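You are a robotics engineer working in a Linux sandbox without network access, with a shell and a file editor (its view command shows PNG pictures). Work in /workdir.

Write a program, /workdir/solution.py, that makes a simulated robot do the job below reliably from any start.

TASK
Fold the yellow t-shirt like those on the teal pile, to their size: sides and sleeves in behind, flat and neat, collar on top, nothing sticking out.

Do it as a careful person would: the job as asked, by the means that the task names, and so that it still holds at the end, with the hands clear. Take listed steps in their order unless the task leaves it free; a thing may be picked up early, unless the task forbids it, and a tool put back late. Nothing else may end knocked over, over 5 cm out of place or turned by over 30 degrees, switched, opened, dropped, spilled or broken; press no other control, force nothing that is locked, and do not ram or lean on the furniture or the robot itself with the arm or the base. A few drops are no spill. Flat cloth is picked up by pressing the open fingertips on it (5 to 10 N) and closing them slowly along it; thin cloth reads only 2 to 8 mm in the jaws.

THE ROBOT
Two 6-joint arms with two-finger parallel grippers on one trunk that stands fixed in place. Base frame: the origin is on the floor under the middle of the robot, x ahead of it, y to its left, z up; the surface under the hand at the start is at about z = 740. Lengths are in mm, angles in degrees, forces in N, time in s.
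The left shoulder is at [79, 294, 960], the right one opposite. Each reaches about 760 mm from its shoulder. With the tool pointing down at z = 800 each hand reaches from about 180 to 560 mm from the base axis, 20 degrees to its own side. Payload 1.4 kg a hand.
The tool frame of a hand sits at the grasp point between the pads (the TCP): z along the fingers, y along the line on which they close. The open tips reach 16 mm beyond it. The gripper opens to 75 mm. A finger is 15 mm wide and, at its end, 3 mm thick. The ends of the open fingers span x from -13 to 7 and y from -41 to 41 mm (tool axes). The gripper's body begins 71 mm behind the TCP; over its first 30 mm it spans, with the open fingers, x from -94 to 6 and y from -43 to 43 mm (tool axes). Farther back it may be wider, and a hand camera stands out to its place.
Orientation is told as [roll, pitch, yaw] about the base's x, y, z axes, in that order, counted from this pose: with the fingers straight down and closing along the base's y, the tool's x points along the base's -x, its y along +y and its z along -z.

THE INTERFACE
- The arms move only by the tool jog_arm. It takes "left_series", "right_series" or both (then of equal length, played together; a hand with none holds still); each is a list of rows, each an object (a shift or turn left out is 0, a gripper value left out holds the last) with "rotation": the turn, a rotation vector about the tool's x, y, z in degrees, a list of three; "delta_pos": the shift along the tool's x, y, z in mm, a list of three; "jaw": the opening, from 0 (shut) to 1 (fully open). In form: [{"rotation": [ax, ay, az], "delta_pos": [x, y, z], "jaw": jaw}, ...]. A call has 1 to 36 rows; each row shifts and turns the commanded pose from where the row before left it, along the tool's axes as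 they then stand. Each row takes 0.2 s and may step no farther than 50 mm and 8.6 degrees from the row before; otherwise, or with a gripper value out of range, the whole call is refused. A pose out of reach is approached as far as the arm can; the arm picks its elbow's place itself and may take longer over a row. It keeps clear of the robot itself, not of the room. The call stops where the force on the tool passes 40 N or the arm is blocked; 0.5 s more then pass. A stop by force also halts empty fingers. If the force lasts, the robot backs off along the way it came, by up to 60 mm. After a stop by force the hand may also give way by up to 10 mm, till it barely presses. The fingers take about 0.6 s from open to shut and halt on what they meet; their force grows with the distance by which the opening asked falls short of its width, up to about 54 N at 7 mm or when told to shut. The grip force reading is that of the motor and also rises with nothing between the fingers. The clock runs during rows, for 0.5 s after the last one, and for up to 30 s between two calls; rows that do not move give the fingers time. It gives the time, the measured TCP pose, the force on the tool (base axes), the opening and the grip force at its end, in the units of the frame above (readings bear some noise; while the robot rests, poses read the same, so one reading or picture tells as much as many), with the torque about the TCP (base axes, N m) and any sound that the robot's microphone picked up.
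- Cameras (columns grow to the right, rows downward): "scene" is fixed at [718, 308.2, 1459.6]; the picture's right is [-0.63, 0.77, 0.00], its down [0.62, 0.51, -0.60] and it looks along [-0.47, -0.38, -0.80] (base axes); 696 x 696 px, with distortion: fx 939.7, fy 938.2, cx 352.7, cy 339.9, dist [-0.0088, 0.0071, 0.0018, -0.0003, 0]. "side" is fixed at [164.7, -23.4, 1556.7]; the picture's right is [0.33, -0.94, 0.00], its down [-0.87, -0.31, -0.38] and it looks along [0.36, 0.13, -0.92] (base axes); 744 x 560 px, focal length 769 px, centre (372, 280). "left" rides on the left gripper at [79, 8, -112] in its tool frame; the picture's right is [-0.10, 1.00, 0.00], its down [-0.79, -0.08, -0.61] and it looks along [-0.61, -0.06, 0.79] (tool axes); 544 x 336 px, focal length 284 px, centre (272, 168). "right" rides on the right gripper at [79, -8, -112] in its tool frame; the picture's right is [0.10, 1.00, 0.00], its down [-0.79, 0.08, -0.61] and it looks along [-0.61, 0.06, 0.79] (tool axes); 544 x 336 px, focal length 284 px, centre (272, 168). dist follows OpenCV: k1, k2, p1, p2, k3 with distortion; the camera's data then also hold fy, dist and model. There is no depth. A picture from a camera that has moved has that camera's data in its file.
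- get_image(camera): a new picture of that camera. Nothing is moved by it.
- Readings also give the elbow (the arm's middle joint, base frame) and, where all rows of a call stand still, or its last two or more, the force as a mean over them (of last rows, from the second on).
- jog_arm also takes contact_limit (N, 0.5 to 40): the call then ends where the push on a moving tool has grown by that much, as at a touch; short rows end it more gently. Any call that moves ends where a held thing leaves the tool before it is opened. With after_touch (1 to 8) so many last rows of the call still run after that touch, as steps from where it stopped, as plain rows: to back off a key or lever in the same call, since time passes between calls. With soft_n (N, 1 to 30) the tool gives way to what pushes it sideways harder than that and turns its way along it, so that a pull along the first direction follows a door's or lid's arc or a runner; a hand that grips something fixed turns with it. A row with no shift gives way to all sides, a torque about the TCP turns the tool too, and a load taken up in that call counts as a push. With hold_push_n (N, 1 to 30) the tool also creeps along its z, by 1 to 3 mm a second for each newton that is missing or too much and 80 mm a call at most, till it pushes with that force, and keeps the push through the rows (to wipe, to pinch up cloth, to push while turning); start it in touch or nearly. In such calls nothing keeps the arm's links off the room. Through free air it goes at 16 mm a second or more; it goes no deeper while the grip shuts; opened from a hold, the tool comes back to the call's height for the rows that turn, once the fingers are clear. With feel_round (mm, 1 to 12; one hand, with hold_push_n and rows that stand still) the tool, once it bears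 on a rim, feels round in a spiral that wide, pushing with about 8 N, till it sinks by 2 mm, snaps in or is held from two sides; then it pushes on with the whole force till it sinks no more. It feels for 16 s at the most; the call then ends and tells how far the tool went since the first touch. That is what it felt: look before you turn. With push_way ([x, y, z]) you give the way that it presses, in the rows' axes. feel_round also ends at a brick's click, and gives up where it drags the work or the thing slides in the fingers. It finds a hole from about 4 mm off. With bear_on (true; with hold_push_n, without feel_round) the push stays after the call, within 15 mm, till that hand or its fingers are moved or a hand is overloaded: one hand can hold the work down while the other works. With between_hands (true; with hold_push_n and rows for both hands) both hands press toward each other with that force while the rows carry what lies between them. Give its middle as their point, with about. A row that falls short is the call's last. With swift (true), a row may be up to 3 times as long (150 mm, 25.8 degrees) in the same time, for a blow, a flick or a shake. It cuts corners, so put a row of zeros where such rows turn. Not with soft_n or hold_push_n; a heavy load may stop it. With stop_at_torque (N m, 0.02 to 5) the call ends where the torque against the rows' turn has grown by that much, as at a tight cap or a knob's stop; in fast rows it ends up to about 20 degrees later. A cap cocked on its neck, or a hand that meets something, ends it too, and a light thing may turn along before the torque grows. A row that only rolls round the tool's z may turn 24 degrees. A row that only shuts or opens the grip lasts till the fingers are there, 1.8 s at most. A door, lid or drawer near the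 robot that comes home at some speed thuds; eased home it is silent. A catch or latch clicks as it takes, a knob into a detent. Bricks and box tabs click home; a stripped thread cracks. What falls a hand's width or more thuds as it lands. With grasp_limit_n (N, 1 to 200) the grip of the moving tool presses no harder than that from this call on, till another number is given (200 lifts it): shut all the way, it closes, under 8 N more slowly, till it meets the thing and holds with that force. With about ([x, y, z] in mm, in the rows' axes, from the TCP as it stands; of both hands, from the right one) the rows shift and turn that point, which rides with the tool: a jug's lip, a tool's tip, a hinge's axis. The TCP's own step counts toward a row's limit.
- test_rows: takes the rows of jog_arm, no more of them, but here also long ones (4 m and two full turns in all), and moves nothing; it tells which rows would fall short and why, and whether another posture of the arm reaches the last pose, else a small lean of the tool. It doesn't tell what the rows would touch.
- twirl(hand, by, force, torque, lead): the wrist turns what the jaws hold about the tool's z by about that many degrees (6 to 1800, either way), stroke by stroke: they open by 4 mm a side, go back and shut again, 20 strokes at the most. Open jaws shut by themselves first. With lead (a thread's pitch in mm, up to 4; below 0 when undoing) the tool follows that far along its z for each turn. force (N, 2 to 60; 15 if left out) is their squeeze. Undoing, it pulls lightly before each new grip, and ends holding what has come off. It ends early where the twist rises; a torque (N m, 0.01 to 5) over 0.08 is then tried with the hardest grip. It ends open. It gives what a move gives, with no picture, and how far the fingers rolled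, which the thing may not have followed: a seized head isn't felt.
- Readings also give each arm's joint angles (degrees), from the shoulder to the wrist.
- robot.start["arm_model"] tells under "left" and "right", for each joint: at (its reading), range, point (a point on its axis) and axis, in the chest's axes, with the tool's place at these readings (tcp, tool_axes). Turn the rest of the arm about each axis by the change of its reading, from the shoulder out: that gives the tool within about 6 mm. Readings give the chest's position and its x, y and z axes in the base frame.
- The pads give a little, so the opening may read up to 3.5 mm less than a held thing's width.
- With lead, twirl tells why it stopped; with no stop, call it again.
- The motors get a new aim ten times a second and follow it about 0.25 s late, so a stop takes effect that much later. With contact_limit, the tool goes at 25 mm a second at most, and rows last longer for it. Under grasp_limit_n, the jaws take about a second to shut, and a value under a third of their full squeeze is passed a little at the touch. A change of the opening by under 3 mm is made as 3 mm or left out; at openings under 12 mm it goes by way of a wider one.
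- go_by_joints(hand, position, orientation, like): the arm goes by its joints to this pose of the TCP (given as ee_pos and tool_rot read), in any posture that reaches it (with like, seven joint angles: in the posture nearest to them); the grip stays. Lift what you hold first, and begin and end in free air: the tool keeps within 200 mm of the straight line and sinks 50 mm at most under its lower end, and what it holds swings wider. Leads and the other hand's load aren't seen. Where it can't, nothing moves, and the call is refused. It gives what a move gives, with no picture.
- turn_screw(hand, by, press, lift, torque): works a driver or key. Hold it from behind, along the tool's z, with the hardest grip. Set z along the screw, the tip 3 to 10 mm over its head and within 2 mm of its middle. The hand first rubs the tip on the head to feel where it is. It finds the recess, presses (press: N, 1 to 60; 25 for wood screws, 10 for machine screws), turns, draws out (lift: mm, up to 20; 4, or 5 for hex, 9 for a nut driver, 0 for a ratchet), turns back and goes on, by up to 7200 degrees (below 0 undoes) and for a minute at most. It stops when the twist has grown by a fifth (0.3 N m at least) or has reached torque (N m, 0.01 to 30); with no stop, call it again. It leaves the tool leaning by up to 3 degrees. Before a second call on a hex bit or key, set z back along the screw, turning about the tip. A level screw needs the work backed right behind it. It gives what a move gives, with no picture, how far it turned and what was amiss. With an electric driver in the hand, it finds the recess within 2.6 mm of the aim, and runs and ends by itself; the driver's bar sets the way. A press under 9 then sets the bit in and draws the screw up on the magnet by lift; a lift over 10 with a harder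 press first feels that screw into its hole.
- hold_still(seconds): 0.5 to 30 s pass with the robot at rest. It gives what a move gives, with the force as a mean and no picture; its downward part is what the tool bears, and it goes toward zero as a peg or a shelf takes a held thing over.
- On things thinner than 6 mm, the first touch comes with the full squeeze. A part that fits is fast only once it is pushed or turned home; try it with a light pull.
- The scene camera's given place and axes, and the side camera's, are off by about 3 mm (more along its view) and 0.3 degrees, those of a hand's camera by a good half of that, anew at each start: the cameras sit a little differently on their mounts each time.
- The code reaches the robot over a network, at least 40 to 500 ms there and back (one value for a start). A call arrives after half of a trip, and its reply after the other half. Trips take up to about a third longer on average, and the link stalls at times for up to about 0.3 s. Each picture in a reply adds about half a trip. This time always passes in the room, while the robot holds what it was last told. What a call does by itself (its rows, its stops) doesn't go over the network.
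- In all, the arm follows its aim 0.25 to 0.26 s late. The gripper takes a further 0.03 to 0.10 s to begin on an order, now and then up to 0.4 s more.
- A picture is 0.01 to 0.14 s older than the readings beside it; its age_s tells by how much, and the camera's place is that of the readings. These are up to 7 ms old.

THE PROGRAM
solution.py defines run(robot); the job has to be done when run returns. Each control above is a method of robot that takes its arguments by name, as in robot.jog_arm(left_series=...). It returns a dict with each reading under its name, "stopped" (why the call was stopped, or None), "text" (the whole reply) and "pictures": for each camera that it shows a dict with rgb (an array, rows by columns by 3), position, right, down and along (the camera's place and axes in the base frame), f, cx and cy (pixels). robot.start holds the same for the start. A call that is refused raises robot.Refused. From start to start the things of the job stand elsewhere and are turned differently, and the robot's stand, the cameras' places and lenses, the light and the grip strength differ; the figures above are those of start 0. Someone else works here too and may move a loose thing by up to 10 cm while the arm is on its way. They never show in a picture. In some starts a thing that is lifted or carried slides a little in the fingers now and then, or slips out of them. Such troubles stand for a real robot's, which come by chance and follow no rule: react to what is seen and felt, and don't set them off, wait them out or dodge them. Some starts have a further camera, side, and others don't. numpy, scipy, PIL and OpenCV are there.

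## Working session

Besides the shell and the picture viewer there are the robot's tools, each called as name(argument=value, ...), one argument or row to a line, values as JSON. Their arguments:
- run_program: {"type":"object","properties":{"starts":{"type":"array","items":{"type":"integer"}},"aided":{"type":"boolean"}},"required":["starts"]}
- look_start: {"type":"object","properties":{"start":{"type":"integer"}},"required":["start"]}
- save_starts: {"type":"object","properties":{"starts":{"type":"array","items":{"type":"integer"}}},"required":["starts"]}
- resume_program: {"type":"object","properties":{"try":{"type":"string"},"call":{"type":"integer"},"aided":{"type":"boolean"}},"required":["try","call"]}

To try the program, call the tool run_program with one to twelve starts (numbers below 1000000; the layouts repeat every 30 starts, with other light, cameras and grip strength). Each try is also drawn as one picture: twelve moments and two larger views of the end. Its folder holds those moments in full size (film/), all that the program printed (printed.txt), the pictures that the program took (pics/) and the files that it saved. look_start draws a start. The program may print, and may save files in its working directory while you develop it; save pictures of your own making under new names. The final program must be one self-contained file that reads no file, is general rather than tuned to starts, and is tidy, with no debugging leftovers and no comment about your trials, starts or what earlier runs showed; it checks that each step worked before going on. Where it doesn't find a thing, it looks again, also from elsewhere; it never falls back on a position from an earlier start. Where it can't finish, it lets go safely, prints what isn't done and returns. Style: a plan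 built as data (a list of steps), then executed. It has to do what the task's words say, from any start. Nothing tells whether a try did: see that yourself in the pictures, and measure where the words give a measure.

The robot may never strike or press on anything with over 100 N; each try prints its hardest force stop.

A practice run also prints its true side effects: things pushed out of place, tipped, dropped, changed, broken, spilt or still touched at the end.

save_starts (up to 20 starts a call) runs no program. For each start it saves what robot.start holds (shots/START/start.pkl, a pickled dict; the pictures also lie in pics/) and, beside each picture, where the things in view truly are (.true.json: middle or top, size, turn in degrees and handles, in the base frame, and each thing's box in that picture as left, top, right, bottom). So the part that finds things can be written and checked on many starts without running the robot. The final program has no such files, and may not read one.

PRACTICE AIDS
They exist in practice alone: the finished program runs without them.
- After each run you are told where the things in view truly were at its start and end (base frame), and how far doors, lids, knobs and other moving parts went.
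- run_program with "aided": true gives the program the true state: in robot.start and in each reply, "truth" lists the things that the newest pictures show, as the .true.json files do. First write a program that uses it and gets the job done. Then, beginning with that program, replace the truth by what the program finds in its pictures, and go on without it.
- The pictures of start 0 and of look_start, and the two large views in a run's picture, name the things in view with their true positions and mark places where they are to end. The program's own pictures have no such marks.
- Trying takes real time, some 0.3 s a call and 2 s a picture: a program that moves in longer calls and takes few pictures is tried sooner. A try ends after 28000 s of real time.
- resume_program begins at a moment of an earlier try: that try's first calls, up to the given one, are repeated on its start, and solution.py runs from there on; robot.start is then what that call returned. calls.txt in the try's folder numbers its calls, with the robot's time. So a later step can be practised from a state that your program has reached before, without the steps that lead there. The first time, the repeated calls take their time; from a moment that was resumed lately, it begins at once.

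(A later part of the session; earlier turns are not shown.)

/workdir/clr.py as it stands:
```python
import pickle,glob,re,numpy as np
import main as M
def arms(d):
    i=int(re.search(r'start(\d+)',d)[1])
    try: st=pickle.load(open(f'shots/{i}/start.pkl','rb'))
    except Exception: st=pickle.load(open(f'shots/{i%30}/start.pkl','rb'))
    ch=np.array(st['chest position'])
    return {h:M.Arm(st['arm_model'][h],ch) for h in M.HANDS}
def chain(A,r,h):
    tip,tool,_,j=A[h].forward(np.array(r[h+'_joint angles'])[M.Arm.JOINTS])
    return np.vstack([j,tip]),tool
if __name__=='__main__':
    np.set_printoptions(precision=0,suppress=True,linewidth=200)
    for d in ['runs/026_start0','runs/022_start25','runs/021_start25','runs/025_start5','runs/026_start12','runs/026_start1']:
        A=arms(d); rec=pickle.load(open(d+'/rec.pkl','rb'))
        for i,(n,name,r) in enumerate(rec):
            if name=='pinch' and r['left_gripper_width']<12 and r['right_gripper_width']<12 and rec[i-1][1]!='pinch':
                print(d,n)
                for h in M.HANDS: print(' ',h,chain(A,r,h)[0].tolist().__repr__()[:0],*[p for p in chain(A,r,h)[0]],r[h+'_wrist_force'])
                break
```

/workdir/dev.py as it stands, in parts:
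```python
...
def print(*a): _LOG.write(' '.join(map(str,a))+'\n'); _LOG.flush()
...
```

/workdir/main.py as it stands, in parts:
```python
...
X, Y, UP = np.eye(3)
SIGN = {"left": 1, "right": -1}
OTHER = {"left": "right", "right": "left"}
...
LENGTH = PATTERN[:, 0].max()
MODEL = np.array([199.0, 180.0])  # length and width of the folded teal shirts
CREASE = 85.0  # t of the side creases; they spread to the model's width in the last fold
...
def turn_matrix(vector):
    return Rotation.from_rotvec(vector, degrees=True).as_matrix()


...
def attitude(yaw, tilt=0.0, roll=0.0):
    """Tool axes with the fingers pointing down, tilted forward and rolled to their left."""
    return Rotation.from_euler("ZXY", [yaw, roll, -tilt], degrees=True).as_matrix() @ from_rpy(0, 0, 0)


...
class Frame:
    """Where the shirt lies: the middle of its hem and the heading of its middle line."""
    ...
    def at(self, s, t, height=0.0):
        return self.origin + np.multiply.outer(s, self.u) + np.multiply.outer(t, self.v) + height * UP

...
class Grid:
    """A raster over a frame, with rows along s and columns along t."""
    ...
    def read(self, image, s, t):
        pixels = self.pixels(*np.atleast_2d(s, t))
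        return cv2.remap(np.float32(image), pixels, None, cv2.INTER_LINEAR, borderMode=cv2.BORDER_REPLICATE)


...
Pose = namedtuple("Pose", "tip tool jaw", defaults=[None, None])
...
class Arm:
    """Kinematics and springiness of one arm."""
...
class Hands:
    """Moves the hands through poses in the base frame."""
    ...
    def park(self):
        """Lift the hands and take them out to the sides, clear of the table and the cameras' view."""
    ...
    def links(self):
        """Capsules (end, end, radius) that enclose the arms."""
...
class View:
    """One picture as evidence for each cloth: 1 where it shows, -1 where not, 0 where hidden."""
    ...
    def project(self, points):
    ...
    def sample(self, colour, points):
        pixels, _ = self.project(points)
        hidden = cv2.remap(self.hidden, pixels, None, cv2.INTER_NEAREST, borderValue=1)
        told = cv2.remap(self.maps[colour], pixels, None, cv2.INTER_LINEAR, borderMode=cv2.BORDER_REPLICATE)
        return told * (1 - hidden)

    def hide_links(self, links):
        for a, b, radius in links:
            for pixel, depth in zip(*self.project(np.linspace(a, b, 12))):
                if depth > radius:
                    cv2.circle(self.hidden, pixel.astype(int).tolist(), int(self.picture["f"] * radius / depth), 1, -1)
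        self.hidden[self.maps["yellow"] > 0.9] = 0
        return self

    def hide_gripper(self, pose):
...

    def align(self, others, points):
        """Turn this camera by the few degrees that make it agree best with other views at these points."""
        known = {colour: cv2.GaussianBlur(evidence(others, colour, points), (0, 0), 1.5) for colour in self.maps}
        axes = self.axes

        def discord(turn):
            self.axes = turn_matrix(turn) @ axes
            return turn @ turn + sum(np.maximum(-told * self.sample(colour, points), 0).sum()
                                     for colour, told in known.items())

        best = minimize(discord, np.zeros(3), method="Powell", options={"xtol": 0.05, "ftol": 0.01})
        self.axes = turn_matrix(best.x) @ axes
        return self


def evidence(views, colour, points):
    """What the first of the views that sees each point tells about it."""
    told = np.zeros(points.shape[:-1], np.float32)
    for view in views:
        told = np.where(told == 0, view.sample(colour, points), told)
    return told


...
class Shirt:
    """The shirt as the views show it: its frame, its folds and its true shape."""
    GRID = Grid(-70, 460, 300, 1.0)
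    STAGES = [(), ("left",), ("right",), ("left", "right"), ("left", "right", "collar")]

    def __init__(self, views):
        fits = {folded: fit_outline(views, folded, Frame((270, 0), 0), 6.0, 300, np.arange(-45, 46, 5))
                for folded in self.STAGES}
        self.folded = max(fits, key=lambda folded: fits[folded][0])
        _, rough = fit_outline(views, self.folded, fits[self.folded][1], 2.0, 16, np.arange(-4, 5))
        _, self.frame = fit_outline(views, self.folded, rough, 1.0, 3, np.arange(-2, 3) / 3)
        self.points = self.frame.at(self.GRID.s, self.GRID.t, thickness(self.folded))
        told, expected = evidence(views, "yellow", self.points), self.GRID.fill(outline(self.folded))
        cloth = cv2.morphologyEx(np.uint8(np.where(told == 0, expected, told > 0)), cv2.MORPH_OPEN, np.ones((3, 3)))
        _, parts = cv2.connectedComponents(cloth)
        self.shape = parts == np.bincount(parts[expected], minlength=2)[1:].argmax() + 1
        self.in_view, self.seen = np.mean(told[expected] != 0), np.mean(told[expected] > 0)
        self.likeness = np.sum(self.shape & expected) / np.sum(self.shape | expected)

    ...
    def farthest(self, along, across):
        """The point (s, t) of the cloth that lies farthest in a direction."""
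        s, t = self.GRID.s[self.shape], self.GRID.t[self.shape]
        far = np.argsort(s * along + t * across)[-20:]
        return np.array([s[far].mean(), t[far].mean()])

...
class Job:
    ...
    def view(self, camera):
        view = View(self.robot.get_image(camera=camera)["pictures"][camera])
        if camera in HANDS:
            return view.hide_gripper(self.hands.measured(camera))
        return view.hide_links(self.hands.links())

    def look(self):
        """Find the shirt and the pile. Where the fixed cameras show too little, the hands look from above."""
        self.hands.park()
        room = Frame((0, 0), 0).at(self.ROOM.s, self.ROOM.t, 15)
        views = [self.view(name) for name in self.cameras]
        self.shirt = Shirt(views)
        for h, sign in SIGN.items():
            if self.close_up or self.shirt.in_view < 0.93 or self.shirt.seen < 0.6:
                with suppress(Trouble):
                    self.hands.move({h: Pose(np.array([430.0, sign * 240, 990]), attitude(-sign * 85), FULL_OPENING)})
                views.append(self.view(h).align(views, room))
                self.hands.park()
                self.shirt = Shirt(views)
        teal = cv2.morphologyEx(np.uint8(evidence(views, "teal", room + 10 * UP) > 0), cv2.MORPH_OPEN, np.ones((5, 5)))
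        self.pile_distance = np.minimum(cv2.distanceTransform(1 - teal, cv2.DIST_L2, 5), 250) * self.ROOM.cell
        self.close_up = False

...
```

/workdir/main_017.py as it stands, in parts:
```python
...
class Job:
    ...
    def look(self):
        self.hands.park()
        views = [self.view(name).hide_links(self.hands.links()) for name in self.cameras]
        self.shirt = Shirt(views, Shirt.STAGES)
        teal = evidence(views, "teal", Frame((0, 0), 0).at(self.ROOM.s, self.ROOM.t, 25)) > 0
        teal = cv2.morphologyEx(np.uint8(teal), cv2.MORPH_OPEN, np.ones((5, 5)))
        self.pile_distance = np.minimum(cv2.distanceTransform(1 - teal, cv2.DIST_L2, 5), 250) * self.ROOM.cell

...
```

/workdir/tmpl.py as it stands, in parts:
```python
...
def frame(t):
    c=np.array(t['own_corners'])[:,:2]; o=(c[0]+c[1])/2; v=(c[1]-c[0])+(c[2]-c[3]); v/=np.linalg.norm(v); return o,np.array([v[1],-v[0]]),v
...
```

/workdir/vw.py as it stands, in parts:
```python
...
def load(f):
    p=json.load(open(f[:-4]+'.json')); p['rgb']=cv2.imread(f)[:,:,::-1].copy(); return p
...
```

View /workdir/view/z.png

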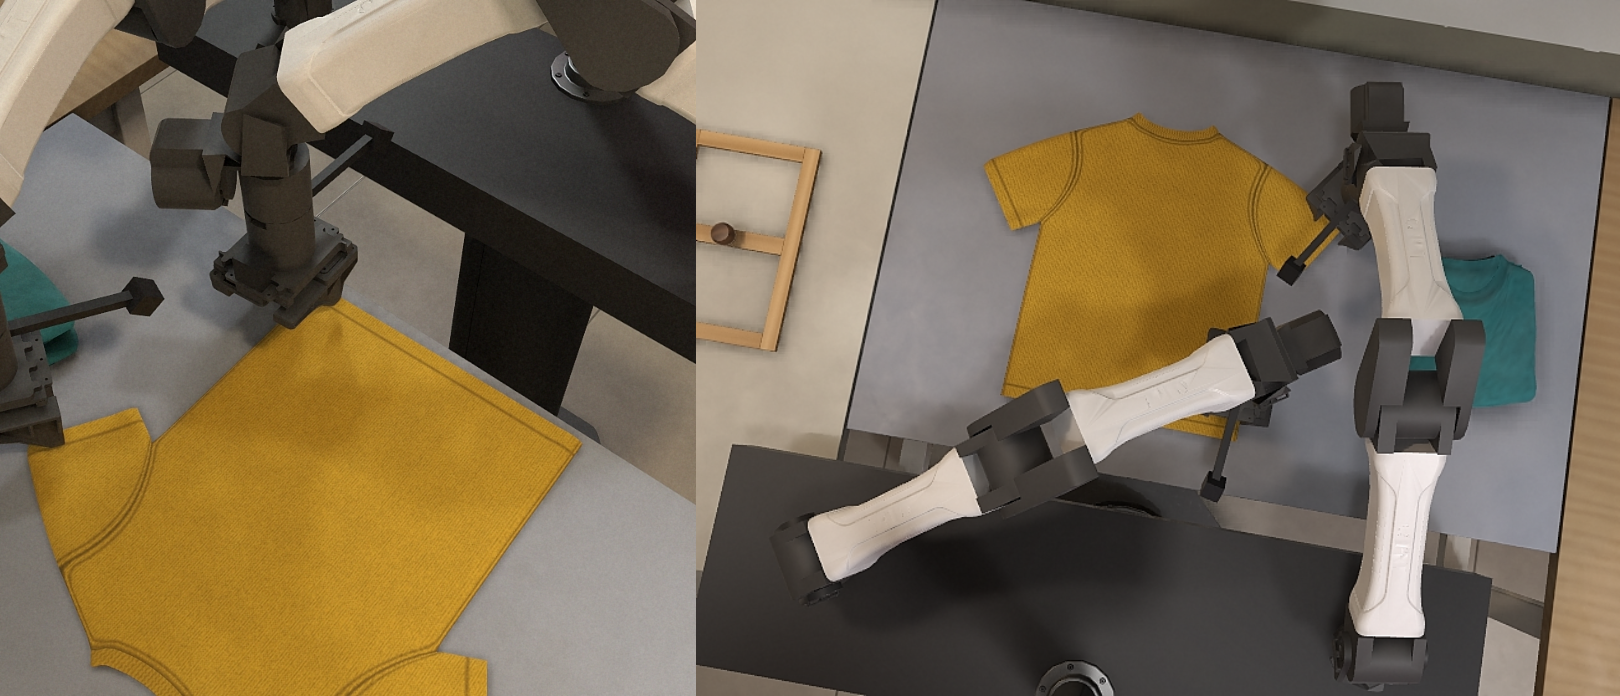

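```bash
cd /workdir && cat > clr2.py <<'E'
import pickle,glob,re,numpy as np
import main as M
from clr import *
def seg(p,a,b):
    t=np.clip((p-a)@(b-a)/((b-a)@(b-a)),0,1); return np.linalg.norm(p-a-t*(b-a))
def block(c):
    d=c[4]-c[5]; w=c[3]-c[4]
    return c[4]
def gap(ca,cb,k=35):
    # wrist motor of a against the links of b
    ax=AX(ca); p=ca[4]+k*ax
    return min(seg(p,cb[i],cb[i+1]) for i in (1,2,3))
def AX(c):
    tool=(c[6]-c[5]); tool/=np.linalg.norm(tool)
    d=c[4]-c[3]; d=d-tool*(d@tool); return d/np.linalg.norm(d)
if __name__=='__main__':
    rows=[]
    for d in sorted(glob.glob('runs/02[0-6]_*')):
        try: rec=pickle.load(open(d+'/rec.pkl','rb'))
        except Exception: continue
        A=arms(d)
        for i,(n,name,r) in enumerate(rec):
            c={h:chain(A,r,h)[0] for h in M.HANDS}
            for h in M.HANDS:
                g=gap(c[h],c[M.OTHER[h]])
                if g<150: rows.append((round(g),d[5:],n,name,h[0],r[h+'_wrist_force'],r[M.OTHER[h]+'_wrist_force'],r[M.OTHER[h]+'_joint angles'][3],r[h+'_gripper_width']))
    rows.sort(key=lambda x:x[0])
    for x in rows[:45]: print(*x)
    pickle.dump(rows,open('gaps.pkl','wb'))
    import collections
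    for nm in set(x[3] for x in rows): print(nm,np.percentile([x[0] for x in rows if x[3]==nm],[0,5,25,50]),sum(x[3]==nm for x in rows))
E
python3 clr2.py; python3 - <<'E'
import pickle
st=pickle.load(open('/workdir/shots/0/start.pkl','rb'))
for k,v in st['arm_model']['left'].items(): print(k,v)
E
```

```text
79 024_start28 45 lay_down r [1.2, 0.8, -0.5] [0.4, -0.6, -0.9] 45.8 21.9
80 024_start28 44 fold_side r [0.4, 0.8, -0.7] [4.0, -5.0, -1.1] 45.8 2.9
82 024_start25 28 lay_down l [1.1, -3.2, -1.1] [-2.5, -1.9, 0.7] 47.1 22.2
82 024_start28 47 lay_down r [0.6, -0.5, 0.9] [-3.7, 3.5, -0.5] 41.3 21.9
82 024_start28 48 lay_down r [-0.3, 1.1, -0.9] [-2.5, 3.6, 0.4] 41.3 21.9
82 024_start28 49 lay_down r [1.9, 1.7, -0.2] [-3.1, 2.1, 0.8] 41.3 21.9
82 024_start28 50 let_go r [1.1, 1.4, -0.2] [-2.3, 3.7, 0.4] 41.3 29.9
83 024_start25 23 fold_side l [2.2, -1.9, 0.2] [-1.0, -1.1, 1.1] 48.0 2.2
83 024_start25 25 lay_down l [1.3, -1.5, -0.5] [-8.3, -8.8, 1.2] 48.0 22.2
83 024_start25 26 lay_down l [1.3, -1.6, -0.9] [-2.8, -2.1, 0.3] 47.5 22.2
83 024_start25 27 lay_down l [3.2, -2.6, -2.7] [-2.0, -1.7, 1.1] 47.1 22.2
83 024_start25 29 let_go l [0.3, -1.4, -0.8] [-2.1, -2.0, 1.0] 47.1 30.2
83 024_start28 46 lay_down r [0.0, 1.6, -0.4] [-5.9, 8.2, 0.9] 41.3 21.9
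84 024_start13 27 lay_down l [0.4, -1.6, -1.6] [-0.9, -1.0, -0.3] 43.6 22.3
84 024_start18 52 park r [2.3, 1.3, -2.3] [5.5, -5.8, -1.0] 50.0 29.9
84 024_start18 54 park r [3.2, 2.3, -0.6] [1.6, -1.3, -0.3] 51.3 29.9
84 024_start23 23 fold_side l [3.4, -3.6, -2.7] [-7.8, -6.2, 0.9] 41.0 3.1
84 024_start25 24 lay_down l [0.1, 0.1, -0.2] [-0.5, 0.0, 1.3] 48.1 22.2
84 024_start27 51 let_go r [0.9, 1.3, 0.5] [-2.4, 1.8, 0.6] 42.4 30.5
85 024_start13 25 lay_down l [1.4, -1.4, -2.3] [1.3, 0.8, 0.2] 43.8 22.3
85 024_start13 29 let_go l [0.6, -0.4, -0.3] [1.9, 1.6, -1.3] 44.0 30.2
85 024_start25 47 lay_down r [0.8, 2.8, -1.2] [-3.6, 3.7, -0.3] 41.5 22.0
85 024_start39 47 lay_down r [0.9, 0.7, -1.4] [-8.2, 8.4, 1.0] 44.8 21.4
86 024_start13 26 lay_down l [1.8, -2.3, -0.8] [-1.1, -2.2, -0.8] 43.7 22.3
86 024_start13 28 lay_down l [-3.2, 0.2, 0.1] [-2.3, -2.7, 0.7] 43.6 22.3
86 024_start23 24 lay_down l [0.5, -0.7, -0.6] [-1.8, -1.2, -0.2] 40.2 22.3
86 024_start23 25 lay_down l [1.5, -0.5, -2.2] [-4.2, -4.6, 0.5] 39.5 22.3
86 024_start25 44 fold_side r [3.3, 2.3, -0.5] [-5.3, 4.7, 1.4] 41.4 3.0
86 024_start25 46 lay_down r [3.4, 2.9, -2.6] [-3.5, 3.3, 1.0] 41.5 22.0
86 024_start25 48 lay_down r [0.0, 2.0, -2.0] [-0.3, 0.1, 0.7] 41.6 22.0
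86 024_start25 49 lay_down r [-1.7, 0.8, -0.3] [-0.9, 1.7, 0.0] 41.5 22.0
86 024_start25 50 let_go r [0.1, 1.7, -0.6] [-3.2, 3.1, 0.7] 40.5 30.0
86 024_start39 46 lay_down r [2.7, 2.1, -0.9] [-0.8, 0.7, -0.1] 45.3 21.4
87 024_start23 26 lay_down l [1.5, -2.3, -2.1] [1.8, 1.3, -0.6] 39.4 22.3
87 024_start25 45 lay_down r [0.3, -0.5, 0.0] [0.0, -0.2, 0.6] 41.5 22.0
87 024_start39 45 lay_down r [1.1, 0.9, -0.6] [2.9, -1.1, -0.8] 45.1 21.4
87 024_start4 48 lay_down r [-0.6, -0.1, 0.2] [-5.1, 5.2, 0.1] 37.3 22.4
88 024_start13 24 lay_down l [1.1, -1.5, -0.1] [0.2, 0.1, 0.5] 43.6 22.3
88 024_start23 27 lay_down l [1.9, -1.6, -0.9] [-0.1, 1.0, -0.2] 39.3 22.3
88 024_start23 28 lay_down l [0.7, -0.7, -0.5] [-1.9, -1.1, 0.4] 39.1 22.3
88 024_start23 29 let_go l [0.3, -0.8, -0.4] [-2.6, -1.7, 0.2] 39.1 30.1
88 024_start28 29 park l [-1.6, -0.2, -0.2] [8.8, 8.1, -0.6] 47.2 29.8
88 024_start39 48 lay_down r [1.7, 0.5, -1.5] [-1.9, 3.0, 0.4] 44.0 21.4
89 024_start13 23 fold_side l [1.8, -2.5, -1.4] [-5.2, -4.7, 1.3] 43.5 3.4
89 024_start13 47 lay_down r [-0.7, -1.3, -0.5] [-2.4, 2.7, -1.6] 29.2 21.6
park [84. 89. 91. 92.] 83
carry [107.   119.25 128.25 132.  ] 22
slide [115. 118. 124. 128.] 66
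touch [113.   119.15 131.   140.  ] 204
fold_side [ 80.   90.  121.5 131. ] 155
pinch [105. 115. 130. 136.] 351
let_go [82.  83.2 89.  94. ] 25
set_down [116. 124. 136. 140.] 344
pat [122. 129. 136. 141.] 235
lay_down [ 79.  86. 117. 128.] 354
at [16.6, 14.09, 0.0, 94.96, 70.76, 90.16, 16.57]
range [[-148.0, 173.0], [-88.0, 118.0], [0.0, 0.0], [2.0, 175.0], [-88.0, 88.0], [2.0, 178.0], [-118.0, 118.0]]
point [[60.0, 300.0, -40.9], [79.2, 294.3, 0.0], [79.2, 294.3, 0.0], [140.8, 275.9, 256.1], [381.4, 204.1, 232.8], [419.5, 192.8, 158.9], [381.8, 204.1, 123.5]]
axis [[0.0, 0.0, -1.0], [0.2857, 0.9583, 0.0], [0.0, 0.0, 0.0], [0.2857, 0.9583, 0.0], [0.2857, 0.9583, 0.0], [0.9583, -0.2857, 0.0033], [-0.004, -0.0017, 1.0]]
slides [False, False, False, False, False, False, False]
tcp [338.4, 204.4, -7.7]
tool_axes [[-1.0, 0.0006, -0.004], [0.0006, 1.0, 0.0017], [0.004, 0.0017, -1.0]]
```

```bash
cd /workdir && python3 - <<'E'
import pickle
rows=pickle.load(open('gaps.pkl','rb'))
for x in [x for x in rows if x[3] in('pinch','touch','set_down')][:32]: print(*x)
print()
for x in [x for x in rows if x[3] not in('pinch','touch','set_down') and x[1][:3] in('025','026')][:25]: print(*x)
E
grep -h "stopped in" runs/0[12]*/log.txt | cut -c1-200 | sort | uniq -c | sort -rn | head -20
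```

```text
105 025_start25 38 pinch r [2.1, 3.6, 8.5] [-2.9, 1.2, 8.2] 35.9 4.2
107 022_start25 38 pinch r [1.9, 3.4, 7.9] [-3.6, 1.6, 7.6] 34.8 3.5
107 024_start5 22 pinch l [2.5, -3.5, 0.8] [6.1, 1.0, 2.5] 39.6 3.0
107 025_start5 21 pinch l [1.3, -3.8, 8.9] [7.5, 0.2, 8.6] 32.8 3.0
109 022_start5 21 pinch l [0.9, -3.4, 8.4] [-3.1, -2.2, 7.8] 34.9 3.0
110 024_start5 21 pinch l [1.1, -3.9, 8.1] [-2.8, -2.6, 8.3] 35.8 3.0
110 025_start5 22 pinch l [-1.6, 2.9, 1.7] [10.7, 1.6, 3.4] 35.4 3.0
111 022_start5 22 pinch l [-1.1, 2.4, 1.3] [4.8, 0.3, 2.4] 38.0 3.0
111 026_start1 27 pinch l [2.4, -2.9, 8.0] [-3.5, -3.2, 8.1] 40.9 2.3
112 020_start5 22 pinch l [2.7, -4.4, 0.1] [8.0, 1.6, 2.5] 38.6 3.4
112 021_start25 21 pinch l [2.8, -4.6, 8.3] [9.1, -1.7, 7.6] 30.8 2.3
112 023_start5 21 pinch l [1.0, -3.7, 8.9] [-3.6, -2.4, 7.7] 36.7 3.0
112 025_start25 39 pinch r [-4.0, -5.7, 0.7] [8.6, -1.3, 0.3] 42.9 4.2
113 020_start5 21 pinch l [-1.6, 0.3, 8.3] [-2.2, -2.3, 8.1] 36.4 3.4
113 023_start25 21 pinch l [1.2, -1.9, 12.2] [-11.1, -5.2, 6.2] 31.4 2.8
113 026_start9 97 touch r [-2.1, -6.3, 7.7] [-4.5, 6.0, 6.3] 117.5 35.5
114 021_start27 71 touch r [-1.5, -2.7, 5.2] [-7.4, 2.1, 1.5] 60.9 40.1
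115 022_start25 39 pinch r [-2.3, -3.2, 0.7] [10.5, -1.8, 0.2] 43.5 3.5
115 023_start25 22 pinch l [0.3, -0.4, 0.0] [11.0, 2.6, 0.3] 33.9 2.6
115 024_start25 21 pinch l [-3.0, 3.9, 15.1] [-16.5, -5.8, 4.4] 30.8 2.3
115 026_start1 28 pinch l [-5.6, 8.9, 1.5] [5.4, 1.1, 1.7] 45.6 2.3
115 026_start7 54 pinch r [1.2, 3.8, 8.0] [-4.0, 1.4, 7.9] 32.4 2.5
116 020_start20 21 pinch l [1.1, -3.9, 8.1] [-4.2, -1.4, 8.2] 36.9 3.4
116 021_start20 21 pinch l [1.3, -4.0, 8.4] [1.1, -0.7, 8.5] 37.5 4.2
116 021_start20 22 pinch l [-4.6, 6.8, 0.9] [9.1, 1.2, 0.9] 39.9 4.2
116 022_start25 22 pinch l [1.1, -1.1, 1.6] [0.0, -0.4, 1.6] 31.5 2.4
116 023_start25 38 pinch r [2.2, 3.6, 8.8] [-3.1, 1.4, 7.5] 41.4 3.4
116 023_start5 22 pinch l [-3.7, 5.7, 2.3] [2.4, -0.1, 2.1] 39.9 3.0
116 025_start25 22 pinch l [2.1, -3.1, 1.3] [10.3, 1.7, -1.6] 34.4 3.2
116 025_start25 34 set_down r [-4.4, -7.6, 0.2] [-10.2, 1.9, -0.2] 45.9 40.0
116 025_start25 35 touch r [5.3, 7.8, 2.8] [-6.7, 1.3, 0.6] 46.9 40.0
117 022_start25 21 pinch l [2.1, -3.1, 18.4] [-18.5, -7.1, 3.9] 30.4 2.5

93 026_start2 37 lay_down l [1.4, -1.7, -2.7] [-5.5, -5.9, -1.7] 37.8 22.3
104 025_start25 25 lay_down l [-2.6, 2.6, -0.2] [-0.6, -0.6, -2.1] 41.2 21.6
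105 026_start2 36 lay_down l [0.5, -0.7, 0.5] [1.2, 0.9, 0.7] 44.4 22.3
107 026_start2 35 carry l [1.1, -1.9, -1.1] [-9.7, -8.3, 1.0] 44.2 3.2
110 025_start4 25 lay_down l [-0.3, -0.7, -1.6] [-1.5, -0.8, -1.6] 30.9 21.7
111 026_start9 48 lay_down r [2.4, 1.1, -1.8] [-3.3, 2.1, -0.7] 39.3 22.1
112 026_start9 28 lay_down l [-0.1, -1.0, -0.8] [-2.6, -1.3, -1.1] 36.6 21.9
114 025_start27 50 lay_down r [-0.9, -1.3, -2.1] [-0.8, 0.0, -0.4] 40.4 22.3
114 025_start39 50 lay_down r [0.5, 0.2, -3.2] [-3.4, 0.9, -2.6] 37.3 22.4
115 026_start1 31 lay_down l [-0.5, 0.5, -3.7] [-0.6, -1.7, -1.3] 39.7 22.3
115 026_start9 95 slide r [-3.1, -5.3, 0.5] [-4.1, 5.0, 0.4] 115.6 35.9
116 025_start25 23 fold_side l [1.7, -2.2, -0.6] [-0.8, -2.2, 2.6] 44.8 2.6
116 025_start25 24 lay_down l [0.9, -1.6, -1.0] [0.5, -0.2, 2.0] 44.9 21.6
116 025_start5 42 lay_down r [2.7, 1.9, -2.7] [-0.4, -0.6, -1.0] 34.0 22.0
116 026_start0 29 let_go l [0.4, -1.0, 0.1] [-1.4, -1.0, 0.2] 23.2 30.2
117 025_start23 25 lay_down l [-1.9, 0.3, -0.1] [-3.0, -2.5, -1.0] 36.8 22.0
117 026_start10 67 slide l [-2.8, 2.7, 1.4] [-2.6, -4.1, 1.4] 110.7 36.4
118 025_start14 25 lay_down l [-4.1, 1.7, 0.4] [-9.1, -6.4, -0.7] 40.6 22.0
118 025_start28 50 lay_down r [1.0, 1.2, -2.2] [-2.6, 1.3, -1.5] 39.4 22.4
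118 026_start2 87 slide l [-3.1, 4.5, 0.4] [-4.1, -3.4, 1.1] 110.9 35.6
118 026_start2 87 slide r [-4.1, -3.4, 1.1] [-3.1, 4.5, 0.4] 120.9 35.6
118 026_start21 80 slide l [-2.7, 4.7, 1.0] [-3.6, -5.6, 0.8] 111.2 36.3
119 026_start1 80 slide r [0.9, -2.2, 0.5] [-3.7, 4.5, 1.0] 114.8 36.0
119 026_start10 67 slide r [-2.6, -4.1, 1.4] [-2.8, 2.7, 1.4] 118.8 35.6
119 026_start9 46 carry r [2.5, 4.7, -3.1] [-4.3, 3.6, 0.9] 43.6 3.1
      3   !! stopped in row 2 (right hand): the arm was blocked; the commanded pose is now the measured one
      2   !! stopped in row 2 (left hand): the arm was blocked (arm near the other arm); the commanded pose is now the measured one
      1 pat the packet flat: stopped in row 6 (right hand): the force on the tool passed its limit at 40 N (the readings are from after the stop); the commanded pose is now the measured one
      1 pat the packet flat: stopped in row 6 (left hand): the force on the tool passed its limit at 40 N (the readings are from after the stop); the commanded pose is now the measured one
      1 fold the right side in: stopped in row 2 (left hand): the arm was blocked (arm near the other arm); the commanded pose is now the measured one
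      1 fold the left side in: stopped in row 2 (left hand): the force on the tool passed its limit at 40 N (the readings are from after the stop); the commanded pose is now the measured one
      1 fold the left side in: stopped in row 2 (left hand): the arm was blocked (arm near the other arm); the commanded pose is now the measured one
      1 fold the left side in: stopped in row 18 (left hand): the arm was blocked (arm near the other arm); the commanded pose is now the measured one
      1 fold the left side in: stopped in row 1 (left hand): the arm was blocked (arm near the other arm); the commanded pose is now the measured one
      1 [30 196s t=53.4] arc1 r cmd=[515. -68. 855.] tip=[ 514.2 -155.1  789.7] rot=[-0.4, -13.6, -26.0] F=[-1.6, 0.1, -0.6] w=2.4 g=20.8 stopped in row 5 (left hand): the held thing left the tool; the comman
      1 [30 196s t=53.4] arc1 l cmd=[261. -75. 796.] tip=[ 263.3 -119.1  774.3] rot=[-5.9, -0.3, 1.9] F=[-0.6, -0.2, -0.1] w=0.0 g=0.0 stopped in row 5 (left hand): the held thing left the tool; the commanded
      1 TROUBLE stopped in row 9 (left hand): the held thing left the tool; the commanded pose is now the measured one
      1 TROUBLE stopped in row 8 (left hand): the held thing left the tool; the commanded pose is now the measured one
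      1 TROUBLE stopped in row 8 (left hand): the arm was blocked (arm near the other arm); the commanded pose is now the measured one
      1 TROUBLE stopped in row 6 (left hand): the held thing left the tool; the commanded pose is now the measured one
      1 T stopped in row 4 (right hand): the held thing left the tool; the commanded pose is now the measured one
      1 Could not fold the right side in: stopped in row 3 (right hand): the force on the tool passed its limit at 40 N (the readings are from after the stop) (forearm on the other arm); the commanded pose is
      1   !! stopped in row 9 (left hand): the held thing left the tool; the commanded pose is now the measured one
      1   !! stopped in row 8 (left hand): the held thing left the tool; the commanded pose is now the measured one
      1   !! stopped in row 8 (left hand): the arm was blocked (arm near the other arm); the commanded pose is now the measured one
```

```bash
cd /workdir && cat > geo.py <<'E'
import pickle,glob,re,json,numpy as np,cv2,itertools
import main as M
def frames(arm,angles):
    turn,shift,out=np.eye(3),np.zeros(3),[]
    for axis,point,step in zip(arm.axes,arm.points,M.turn_matrix(arm.axes*(angles-arm.home)[:,None])):
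        shift,turn=shift+turn@(point-step@point),turn@step
        out.append((turn.copy(),shift.copy()))
    return out
def box(c,ex,ey,ez,hx,hy,hz): return np.array([c+i*hx*ex+j*hy*ey+k*hz*ez for i in(-1,1) for j in(-1,1) for k in(-1,1)])
def unit(v): return v/np.linalg.norm(v)
def boxes(arm,angles):
    F=frames(arm,angles); P=arm.points; A=arm.axes; out={}
    T=lambda i,b:(F[i][0]@b.T).T+F[i][1]
    y=A[1]
    e=unit(P[2]-P[1]); out['upper']=T(1,box((P[1]+P[2])/2,e,y,np.cross(e,y),132,26,28))
    out['elbow']=T(1,box(P[2]-10*e,e,y,np.cross(e,y),45,42,38))
    e=unit(P[3]-P[2]); out['fore']=T(2,box((P[2]+P[3])/2,e,y,np.cross(e,y),125,27,30))
    r=A[4]; z=np.cross(r,A[3])
    out['j4']=T(3,box(P[3],r,A[3],z,33,34,33))
    out['block']=T(3,box(P[4]+BL[0]*r,r,A[3],z,BL[1],BL[2],BL[3]))
    return out
BL=(22,26,29,29)
def load(f):
    p=json.load(open(f[:-4]+'.json')); p['rgb']=cv2.imread(f)[:,:,::-1].copy()
    for k in('position','right','down','along'): p[k]=np.array(p[k])
    return p
def draw(f,arms,r):
    p=load(f); v=M.View(p); im=cv2.resize(cv2.imread(f),None,fx=1.5,fy=1.5); im=np.uint8(255*(im/255)**.6)
    for h in M.HANDS:
        for n,b in boxes(arms[h],np.array(r[h+'_joint angles'])[M.Arm.JOINTS]).items():
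            px=(v.project(b)[0]*1.5).astype(int)
            for i,j in itertools.combinations(range(8),2):
                if bin(i^j).count('1')==1: cv2.line(im,tuple(px[i].tolist()),tuple(px[j].tolist()),(0,0,255) if n=='block' else (0,160,0),1,cv2.LINE_AA)
    return im
if __name__=='__main__':
    from clr import arms
    ims=[]
    for d,f,n in(('runs/026_start0','024_scene.png',19),('runs/026_start12','017_side.png',13)):
        rec=pickle.load(open(d+'/rec.pkl','rb')); r=[x for x in rec if x[1]=='set_down'][0][2]
        ims.append(draw(d+'/pics/'+f,arms(d),r))
    ims[0]=ims[0][:840]
    cv2.imwrite('view/z.png',np.hstack([ims[0][:,:800],ims[1]]))
E
cat runs/026_start0/pics/024_scene.json | head -c 600; python3 geo.py
```

```text
{"position": [718.0, 308.2, 1459.6], "right": [-0.6331, 0.7741, 0.0], "down": [0.6182, 0.5056, -0.6018], "along": [-0.4659, -0.381, -0.7986], "f": 939.7, "cx": 352.7, "cy": 339.9, "fy": 938.2, "dist": [-0.0088, 0.0071, 0.0018, -0.0003, 0], "model": "radial", "age_s": 0.109}
```

View /workdir/view/z.png

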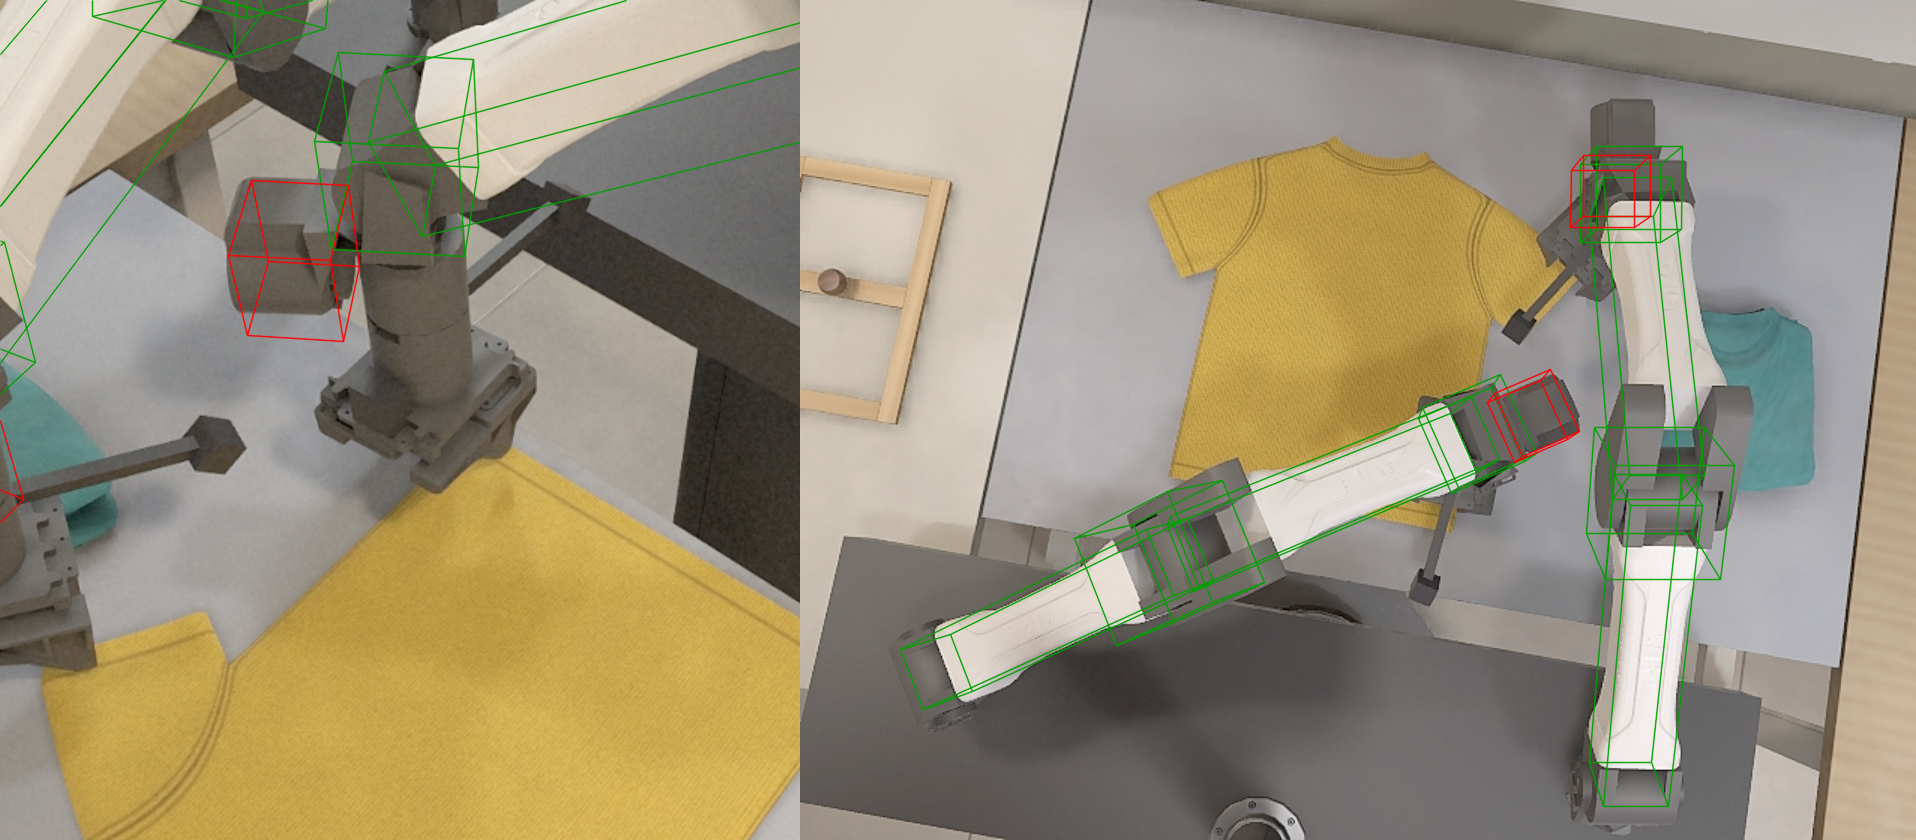

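save_starts(
  starts=[2000,2031,2062,2093,2124,2155,2186,2217,2248,2279,2310,2341,2372,2403,2434,2465,2496,2527,2558,2589],
)

```text
shots/2000: start.pkl, pics/000_scene.true.json, pics/000_right.true.json, pics/000_left.true.json, pics/000_side.true.json
shots/2031: start.pkl, pics/000_scene.true.json, pics/000_right.true.json, pics/000_left.true.json, pics/000_side.true.json
shots/2062: start.pkl, pics/000_scene.true.json, pics/000_right.true.json, pics/000_left.true.json, pics/000_side.true.json
shots/2093: start.pkl, pics/000_scene.true.json, pics/000_right.true.json, pics/000_left.true.json, pics/000_side.true.json
shots/2124: start.pkl, pics/000_scene.true.json, pics/000_right.true.json, pics/000_left.true.json, pics/000_side.true.json
shots/2155: start.pkl, pics/000_scene.true.json, pics/000_right.true.json, pics/000_left.true.json, pics/000_side.true.json
shots/2186: start.pkl, pics/000_scene.true.json, pics/000_right.true.json, pics/000_left.true.json, pics/000_side.true.json
shots/2217: start.pkl, pics/000_scene.true.json, pics/000_right.true.json, pics/000_left.true.json, pics/000_side.true.json
shots/2248: start.pkl, pics/000_scene.true.json, pics/000_right.true.json, pics/000_left.true.json, pics/000_side.true.json
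shots/2279: start.pkl, pics/000_scene.true.json, pics/000_right.true.json, pics/000_left.true.json, pics/000_side.true.json
shots/2310: start.pkl, pics/000_scene.true.json, pics/000_right.true.json, pics/000_left.true.json, pics/000_side.true.json
shots/2341: start.pkl, pics/000_scene.true.json, pics/000_right.true.json, pics/000_left.true.json, pics/000_side.true.json
shots/2372: start.pkl, pics/000_scene.true.json, pics/000_right.true.json, pics/000_left.true.json, pics/000_side.true.json
shots/2403: start.pkl, pics/000_scene.true.json, pics/000_right.true.json, pics/000_left.true.json, pics/000_side.true.json
shots/2434: start.pkl, pics/000_scene.true.json, pics/000_right.true.json, pics/000_left.true.json, pics/000_side.true.json
shots/2465: start.pkl, pics/000_scene.true.json, pics/000_right.true.json, pics/000_left.true.json, pics/000_side.true.json
shots/2496: start.pkl, pics/000_scene.true.json, pics/000_right.true.json, pics/000_left.true.json, pics/000_side.true.json
shots/2527: start.pkl, pics/000_scene.true.json, pics/000_right.true.json, pics/000_left.true.json, pics/000_side.true.json
shots/2558: start.pkl, pics/000_scene.true.json, pics/000_right.true.json, pics/000_left.true.json, pics/000_side.true.json
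shots/2589: start.pkl, pics/000_scene.true.json, pics/000_right.true.json, pics/000_left.true.json, pics/000_side.true.json
```

save_starts(
  starts=[400020,400051,400082,400113,400144,400175,400206,400237,400268,400299,812330,812361,812392,812423,812454,812485,812516,812547,812578,812609],
)

```text
shots/400020: start.pkl, pics/000_scene.true.json, pics/000_right.true.json, pics/000_left.true.json, pics/000_side.true.json
shots/400051: start.pkl, pics/000_scene.true.json, pics/000_right.true.json, pics/000_left.true.json, pics/000_side.true.json
shots/400082: start.pkl, pics/000_scene.true.json, pics/000_right.true.json, pics/000_left.true.json, pics/000_side.true.json
shots/400113: start.pkl, pics/000_scene.true.json, pics/000_right.true.json, pics/000_left.true.json, pics/000_side.true.json
shots/400144: start.pkl, pics/000_scene.true.json, pics/000_right.true.json, pics/000_left.true.json, pics/000_side.true.json
shots/400175: start.pkl, pics/000_scene.true.json, pics/000_right.true.json, pics/000_left.true.json, pics/000_side.true.json
shots/400206: start.pkl, pics/000_scene.true.json, pics/000_right.true.json, pics/000_left.true.json, pics/000_side.true.json
shots/400237: start.pkl, pics/000_scene.true.json, pics/000_right.true.json, pics/000_left.true.json, pics/000_side.true.json
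shots/400268: start.pkl, pics/000_scene.true.json, pics/000_right.true.json, pics/000_left.true.json, pics/000_side.true.json
shots/400299: start.pkl, pics/000_scene.true.json, pics/000_right.true.json, pics/000_left.true.json, pics/000_side.true.json
shots/812330: start.pkl, pics/000_scene.true.json, pics/000_right.true.json, pics/000_left.true.json, pics/000_side.true.json
shots/812361: start.pkl, pics/000_scene.true.json, pics/000_right.true.json, pics/000_left.true.json, pics/000_side.true.json
shots/812392: start.pkl, pics/000_scene.true.json, pics/000_right.true.json, pics/000_left.true.json, pics/000_side.true.json
shots/812423: start.pkl, pics/000_scene.true.json, pics/000_right.true.json, pics/000_left.true.json, pics/000_side.true.json
shots/812454: start.pkl, pics/000_scene.true.json, pics/000_right.true.json, pics/000_left.true.json, pics/000_side.true.json
shots/812485: start.pkl, pics/000_scene.true.json, pics/000_right.true.json, pics/000_left.true.json, pics/000_side.true.json
shots/812516: start.pkl, pics/000_scene.true.json, pics/000_right.true.json, pics/000_left.true.json, pics/000_side.true.json
shots/812547: start.pkl, pics/000_scene.true.json, pics/000_right.true.json, pics/000_left.true.json, pics/000_side.true.json
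shots/812578: start.pkl, pics/000_scene.true.json, pics/000_right.true.json, pics/000_left.true.json, pics/000_side.true.json
shots/812609: start.pkl, pics/000_scene.true.json, pics/000_right.true.json, pics/000_left.true.json, pics/000_side.true.json
```

```bash
cd /workdir && cp main.py main_026.py && python3 - <<'E'
s=open('main.py').read()
def rep(a,b,n=1):
    global s
    assert s.count(a)==n,(a,s.count(a))
    s=s.replace(a,b)
# alignment of hand views
a=s.index('    def align(self, others, points):'); b=s.index('def evidence(')
s=s[:a]+'''    def align(self, guesses):
        """Turn this camera by the few degrees that make it agree best with one of these guesses at the shirt."""
        axes = self.axes

        def discord(turn, points, known):
            self.axes = turn_matrix(turn) @ axes
            return turn @ turn + np.maximum(-known * self.sample("yellow", points), 0).sum()

        fits = []
        for shirt in guesses:
            known = cv2.GaussianBlur(np.float32(shirt.shape) * 2 - 1, (0, 0), 6)
            fits.append(minimize(discord, np.zeros(3), (shirt.points[::4, ::4], known[::4, ::4]), "Powell",
                                 bounds=[(-8, 8)] * 3, options={"xtol": 0.05, "ftol": 0.01}))
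        self.axes = turn_matrix(min(fits, key=lambda fit: fit.fun).x) @ axes


'''+s[b:]
rep('''    """The shirt as the views show it: its frame, its folds and its true shape."""
    GRID = Grid(-70, 460, 300, 1.0)
    STAGES = [(), ("left",), ("right",), ("left", "right"), ("left", "right", "collar")]

    def __init__(self, views):
''','''    """The shirt as the views show it: its frame, its folds and its shape, filled in by the pattern where hidden."""
    GRID = Grid(-70, 460, 300, 1.0)

    def __init__(self, views, stages=STAGES):
''')
rep("for folded in self.STAGES}","for folded in stages}")
rep('''MODEL = np.array([199.0, 180.0])''','''STAGES = [(), ("left",), ("right",), ("left", "right"), ("left", "right", "collar")]  # by the folds made
MODEL = np.array([199.0, 180.0])''')
rep('''        room = Frame((0, 0), 0).at(self.ROOM.s, self.ROOM.t, 15)
        views =''','''        views =''')
rep('''                views.append(self.view(h).align(views, room))
                self.hands.park()
''','''                view = self.view(h)
                self.hands.park()
                if self.shirt.seen > 0.2:
                    view.align(Shirt(views, [folded]) for folded in STAGES)
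                views.append(view)
''')
rep('''        teal = cv2.morphologyEx(np.uint8(evidence(views, "teal", room + 10 * UP) > 0), cv2.MORPH_OPEN, np.ones((5, 5)))
''','''        teal = evidence(views, "teal", Frame((0, 0), 0).at(self.ROOM.s, self.ROOM.t, 25)) > 0
        teal = cv2.morphologyEx(np.uint8(teal), cv2.MORPH_OPEN, np.ones((5, 5)))
''')
open('main.py','w').write(s)
E
cat > t3.py <<'E'
import pickle,glob,re,json,numpy as np,cv2,time,sys
import main as M
from geo import load
class R:
    Refused=Exception
def truthframe(t):
    c=np.array(t); o=(c[0]+c[1])/2; v=c[1]-c[0]; return o[:2],np.degrees(np.arctan2(v[1],v[0]))-90
for i in map(int,sys.argv[1:]):
    d=f'runs/026_start{i}'; rb=R(); rb.start=pickle.load(open(f'shots/{i}/start.pkl','rb'))
    rec=pickle.load(open(d+'/rec.pkl','rb')); H=M.Hands(rb); H.reading=[x for x in rec if x[1]=='park'][0][2]
    fs=sorted(glob.glob(d+'/pics/*.png'))[4:]
    groups=[];cur=[]
    for f in fs:
        n=f.split('_')[-1][:-4]
        if n=='scene': cur=[f]
        elif n=='side': groups.append((cur,f))
        else: cur.append(f)
    for cur,side in groups:
        if len(cur)<2: continue
        t0=time.process_time()
        views=[M.View(load(cur[0])).hide_links(H.links())]; sh=M.Shirt(views); turns=[]
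        for f in cur[1:]:
            h=f.split('_')[-1][:-4]; sg=M.SIGN[h]
            v=M.View(load(f)).hide_gripper(M.Pose(np.array([430.,sg*240,990]),M.attitude(-sg*85),75)); a0=v.axes
            if sh.seen>.2: v.align(M.Shirt(views,[fo]) for fo in M.STAGES)
            turns.append(np.round(M.Rotation.from_matrix(v.axes@a0.T).as_rotvec(degrees=True),1).tolist())
            views.append(v); sh=M.Shirt(views)
        dt=time.process_time()-t0
        ref=M.Shirt([M.View(load(side)).hide_links(H.links()),views[0]])
        def ext(s): return [round(float(x)) for sg in(1,-1) for x in s.frame.at(*s.farthest(.2,sg))[:2]]
        print(i,cur[0][-13:-4],sh.folded,np.round(sh.frame.origin[:2]),round(sh.frame.angle,1),'like %.3f'%sh.likeness,ext(sh),'| ref',ref.folded,np.round(ref.frame.origin[:2]),round(ref.frame.angle,1),ext(ref),turns,'%.1fs'%dt)
E
python3 t3.py 16 0 1 2
```

```text
16 002_scene () [322.  90.] 3.3 like 0.983 [600, 341, 627, -123] | ref () [320. 101.] 3.3 [602, 353, 628, -116] [[-3.1, -2.3, 0.1], [-1.4, 0.1, -0.2]] 4.3s
16 019_scene () [262.  77.] 0.7 like 0.976 [551, 315, 559, -155] | ref () [261.  88.] 0.7 [553, 326, 559, -143] [[-2.9, -2.2, 0.4]] 2.1s
16 056_scene () [256.  56.] 4.0 like 0.974 [532, 310, 559, -141] | ref () [254.  69.] 4.3 [534, 320, 574, -101] [[-3.4, -2.7, -0.5]] 2.0s
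16 078_scene () [265.   2.] 1.0 like 0.917 [547, 239, 587, -173] | ref () [263.  18.] 0.7 [550, 250, 589, -116] [[-3.7, -2.8, -0.7], [-0.8, -0.1, -0.5]] 4.1s
16 095_scene () [275.  98.] 1.3 like 0.934 [567, 331, 602, -83] | ref () [272. 112.] 0.0 [570, 343, 550, -65] [[-2.8, -1.6, 2.4]] 2.0s
16 109_scene () [275. 100.] 1.0 like 0.936 [567, 332, 604, -77] | ref () [272. 112.] 0.0 [570, 343, 550, -65] [[-3.0, -1.5, 2.6]] 2.1s
16 123_scene () [275. 100.] 0.7 like 0.939 [567, 332, 601, -83] | ref () [272. 112.] 0.0 [570, 343, 550, -65] [[-3.1, -1.9, 1.5]] 1.9s
16 136_scene () [275.  98.] 1.3 like 0.933 [567, 331, 607, -74] | ref () [272. 112.] 0.0 [570, 343, 550, -65] [[-2.8, -1.4, 3.0]] 2.0s
0 002_scene () [350.  57.] 2.3 like 0.987 [634, 303, 653, -165] | ref () [354.  59.] 2.7 [638, 308, 660, -162] [[1.2, 1.3, 2.9]] 2.0s
0 015_scene () [265.  45.] 1.7 like 0.983 [552, 288, 567, -182] | ref () [268.  48.] 2.0 [555, 293, 570, -177] [[1.1, 1.5, 3.5]] 2.1s
0 037_scene () [259.  42.] -1.0 like 0.962 [562, 269, 552, -188] | ref () [261.  46.] -1.0 [563, 272, 555, -184] [[1.4, 1.4, 3.7]] 2.1s
0 062_scene ('right',) [257.  33.] -0.7 like 0.964 [557, 267, 616, -63] | ref ('right',) [258.  37.] -0.7 [556, 268, 621, -57] [[1.4, 1.3, 3.3]] 2.1s
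1 002_scene () [303.  13.] -6.3 like 0.984 [620, 213, 569, -253] | ref () [297.  15.] -6.7 [618, 213, 563, -251] [[1.5, 2.6, -0.1]] 2.1s
1 015_scene () [271.   5.] 1.7 like 0.981 [559, 248, 571, -221] | ref () [265.   7.] 1.3 [554, 248, 565, -220] [[1.6, 2.2, -0.2]] 1.9s
1 040_scene ('right',) [267.  -4.] 2.3 like 0.974 [552, 242, 634, -76] | ref ('right',) [260.  -2.] 2.0 [549, 238, 632, -68] [[1.8, 2.4, 0.6]] 1.9s
2 002_scene () [ 267. -124.] 21.7 like 0.979 [454, 202, 628, -236] | ref () [ 265. -128.] 21.3 [455, 197, 626, -238] [[-0.3, 1.9, 0.3], [1.1, -0.8, 1.6]] 4.0s
2 019_scene () [268.   5.] 1.0 like 0.968 [558, 243, 558, -222] | ref () [265.   2.] 0.7 [557, 237, 554, -225] [[-0.2, 2.0, 0.8], [0.8, -0.8, 1.5]] 4.5s
2 048_scene ('right',) [269.   4.] 2.7 like 0.917 [559, 242, 636, -59] | ref ('right',) [265.  -2.] 2.7 [555, 232, 640, -59] [[0.2, 1.5, 0.7], [1.0, -0.6, 1.1]] 4.3s
2 076_scene ('left', 'right') [263.  19.] 2.0 like 0.973 [629, 116, 639, -52] | ref ('left', 'right') [259.  12.] 2.7 [618, 109, 639, -48] [[0.4, 1.2, 0.7], [0.8, -0.6, 1.3]] 4.1s
```

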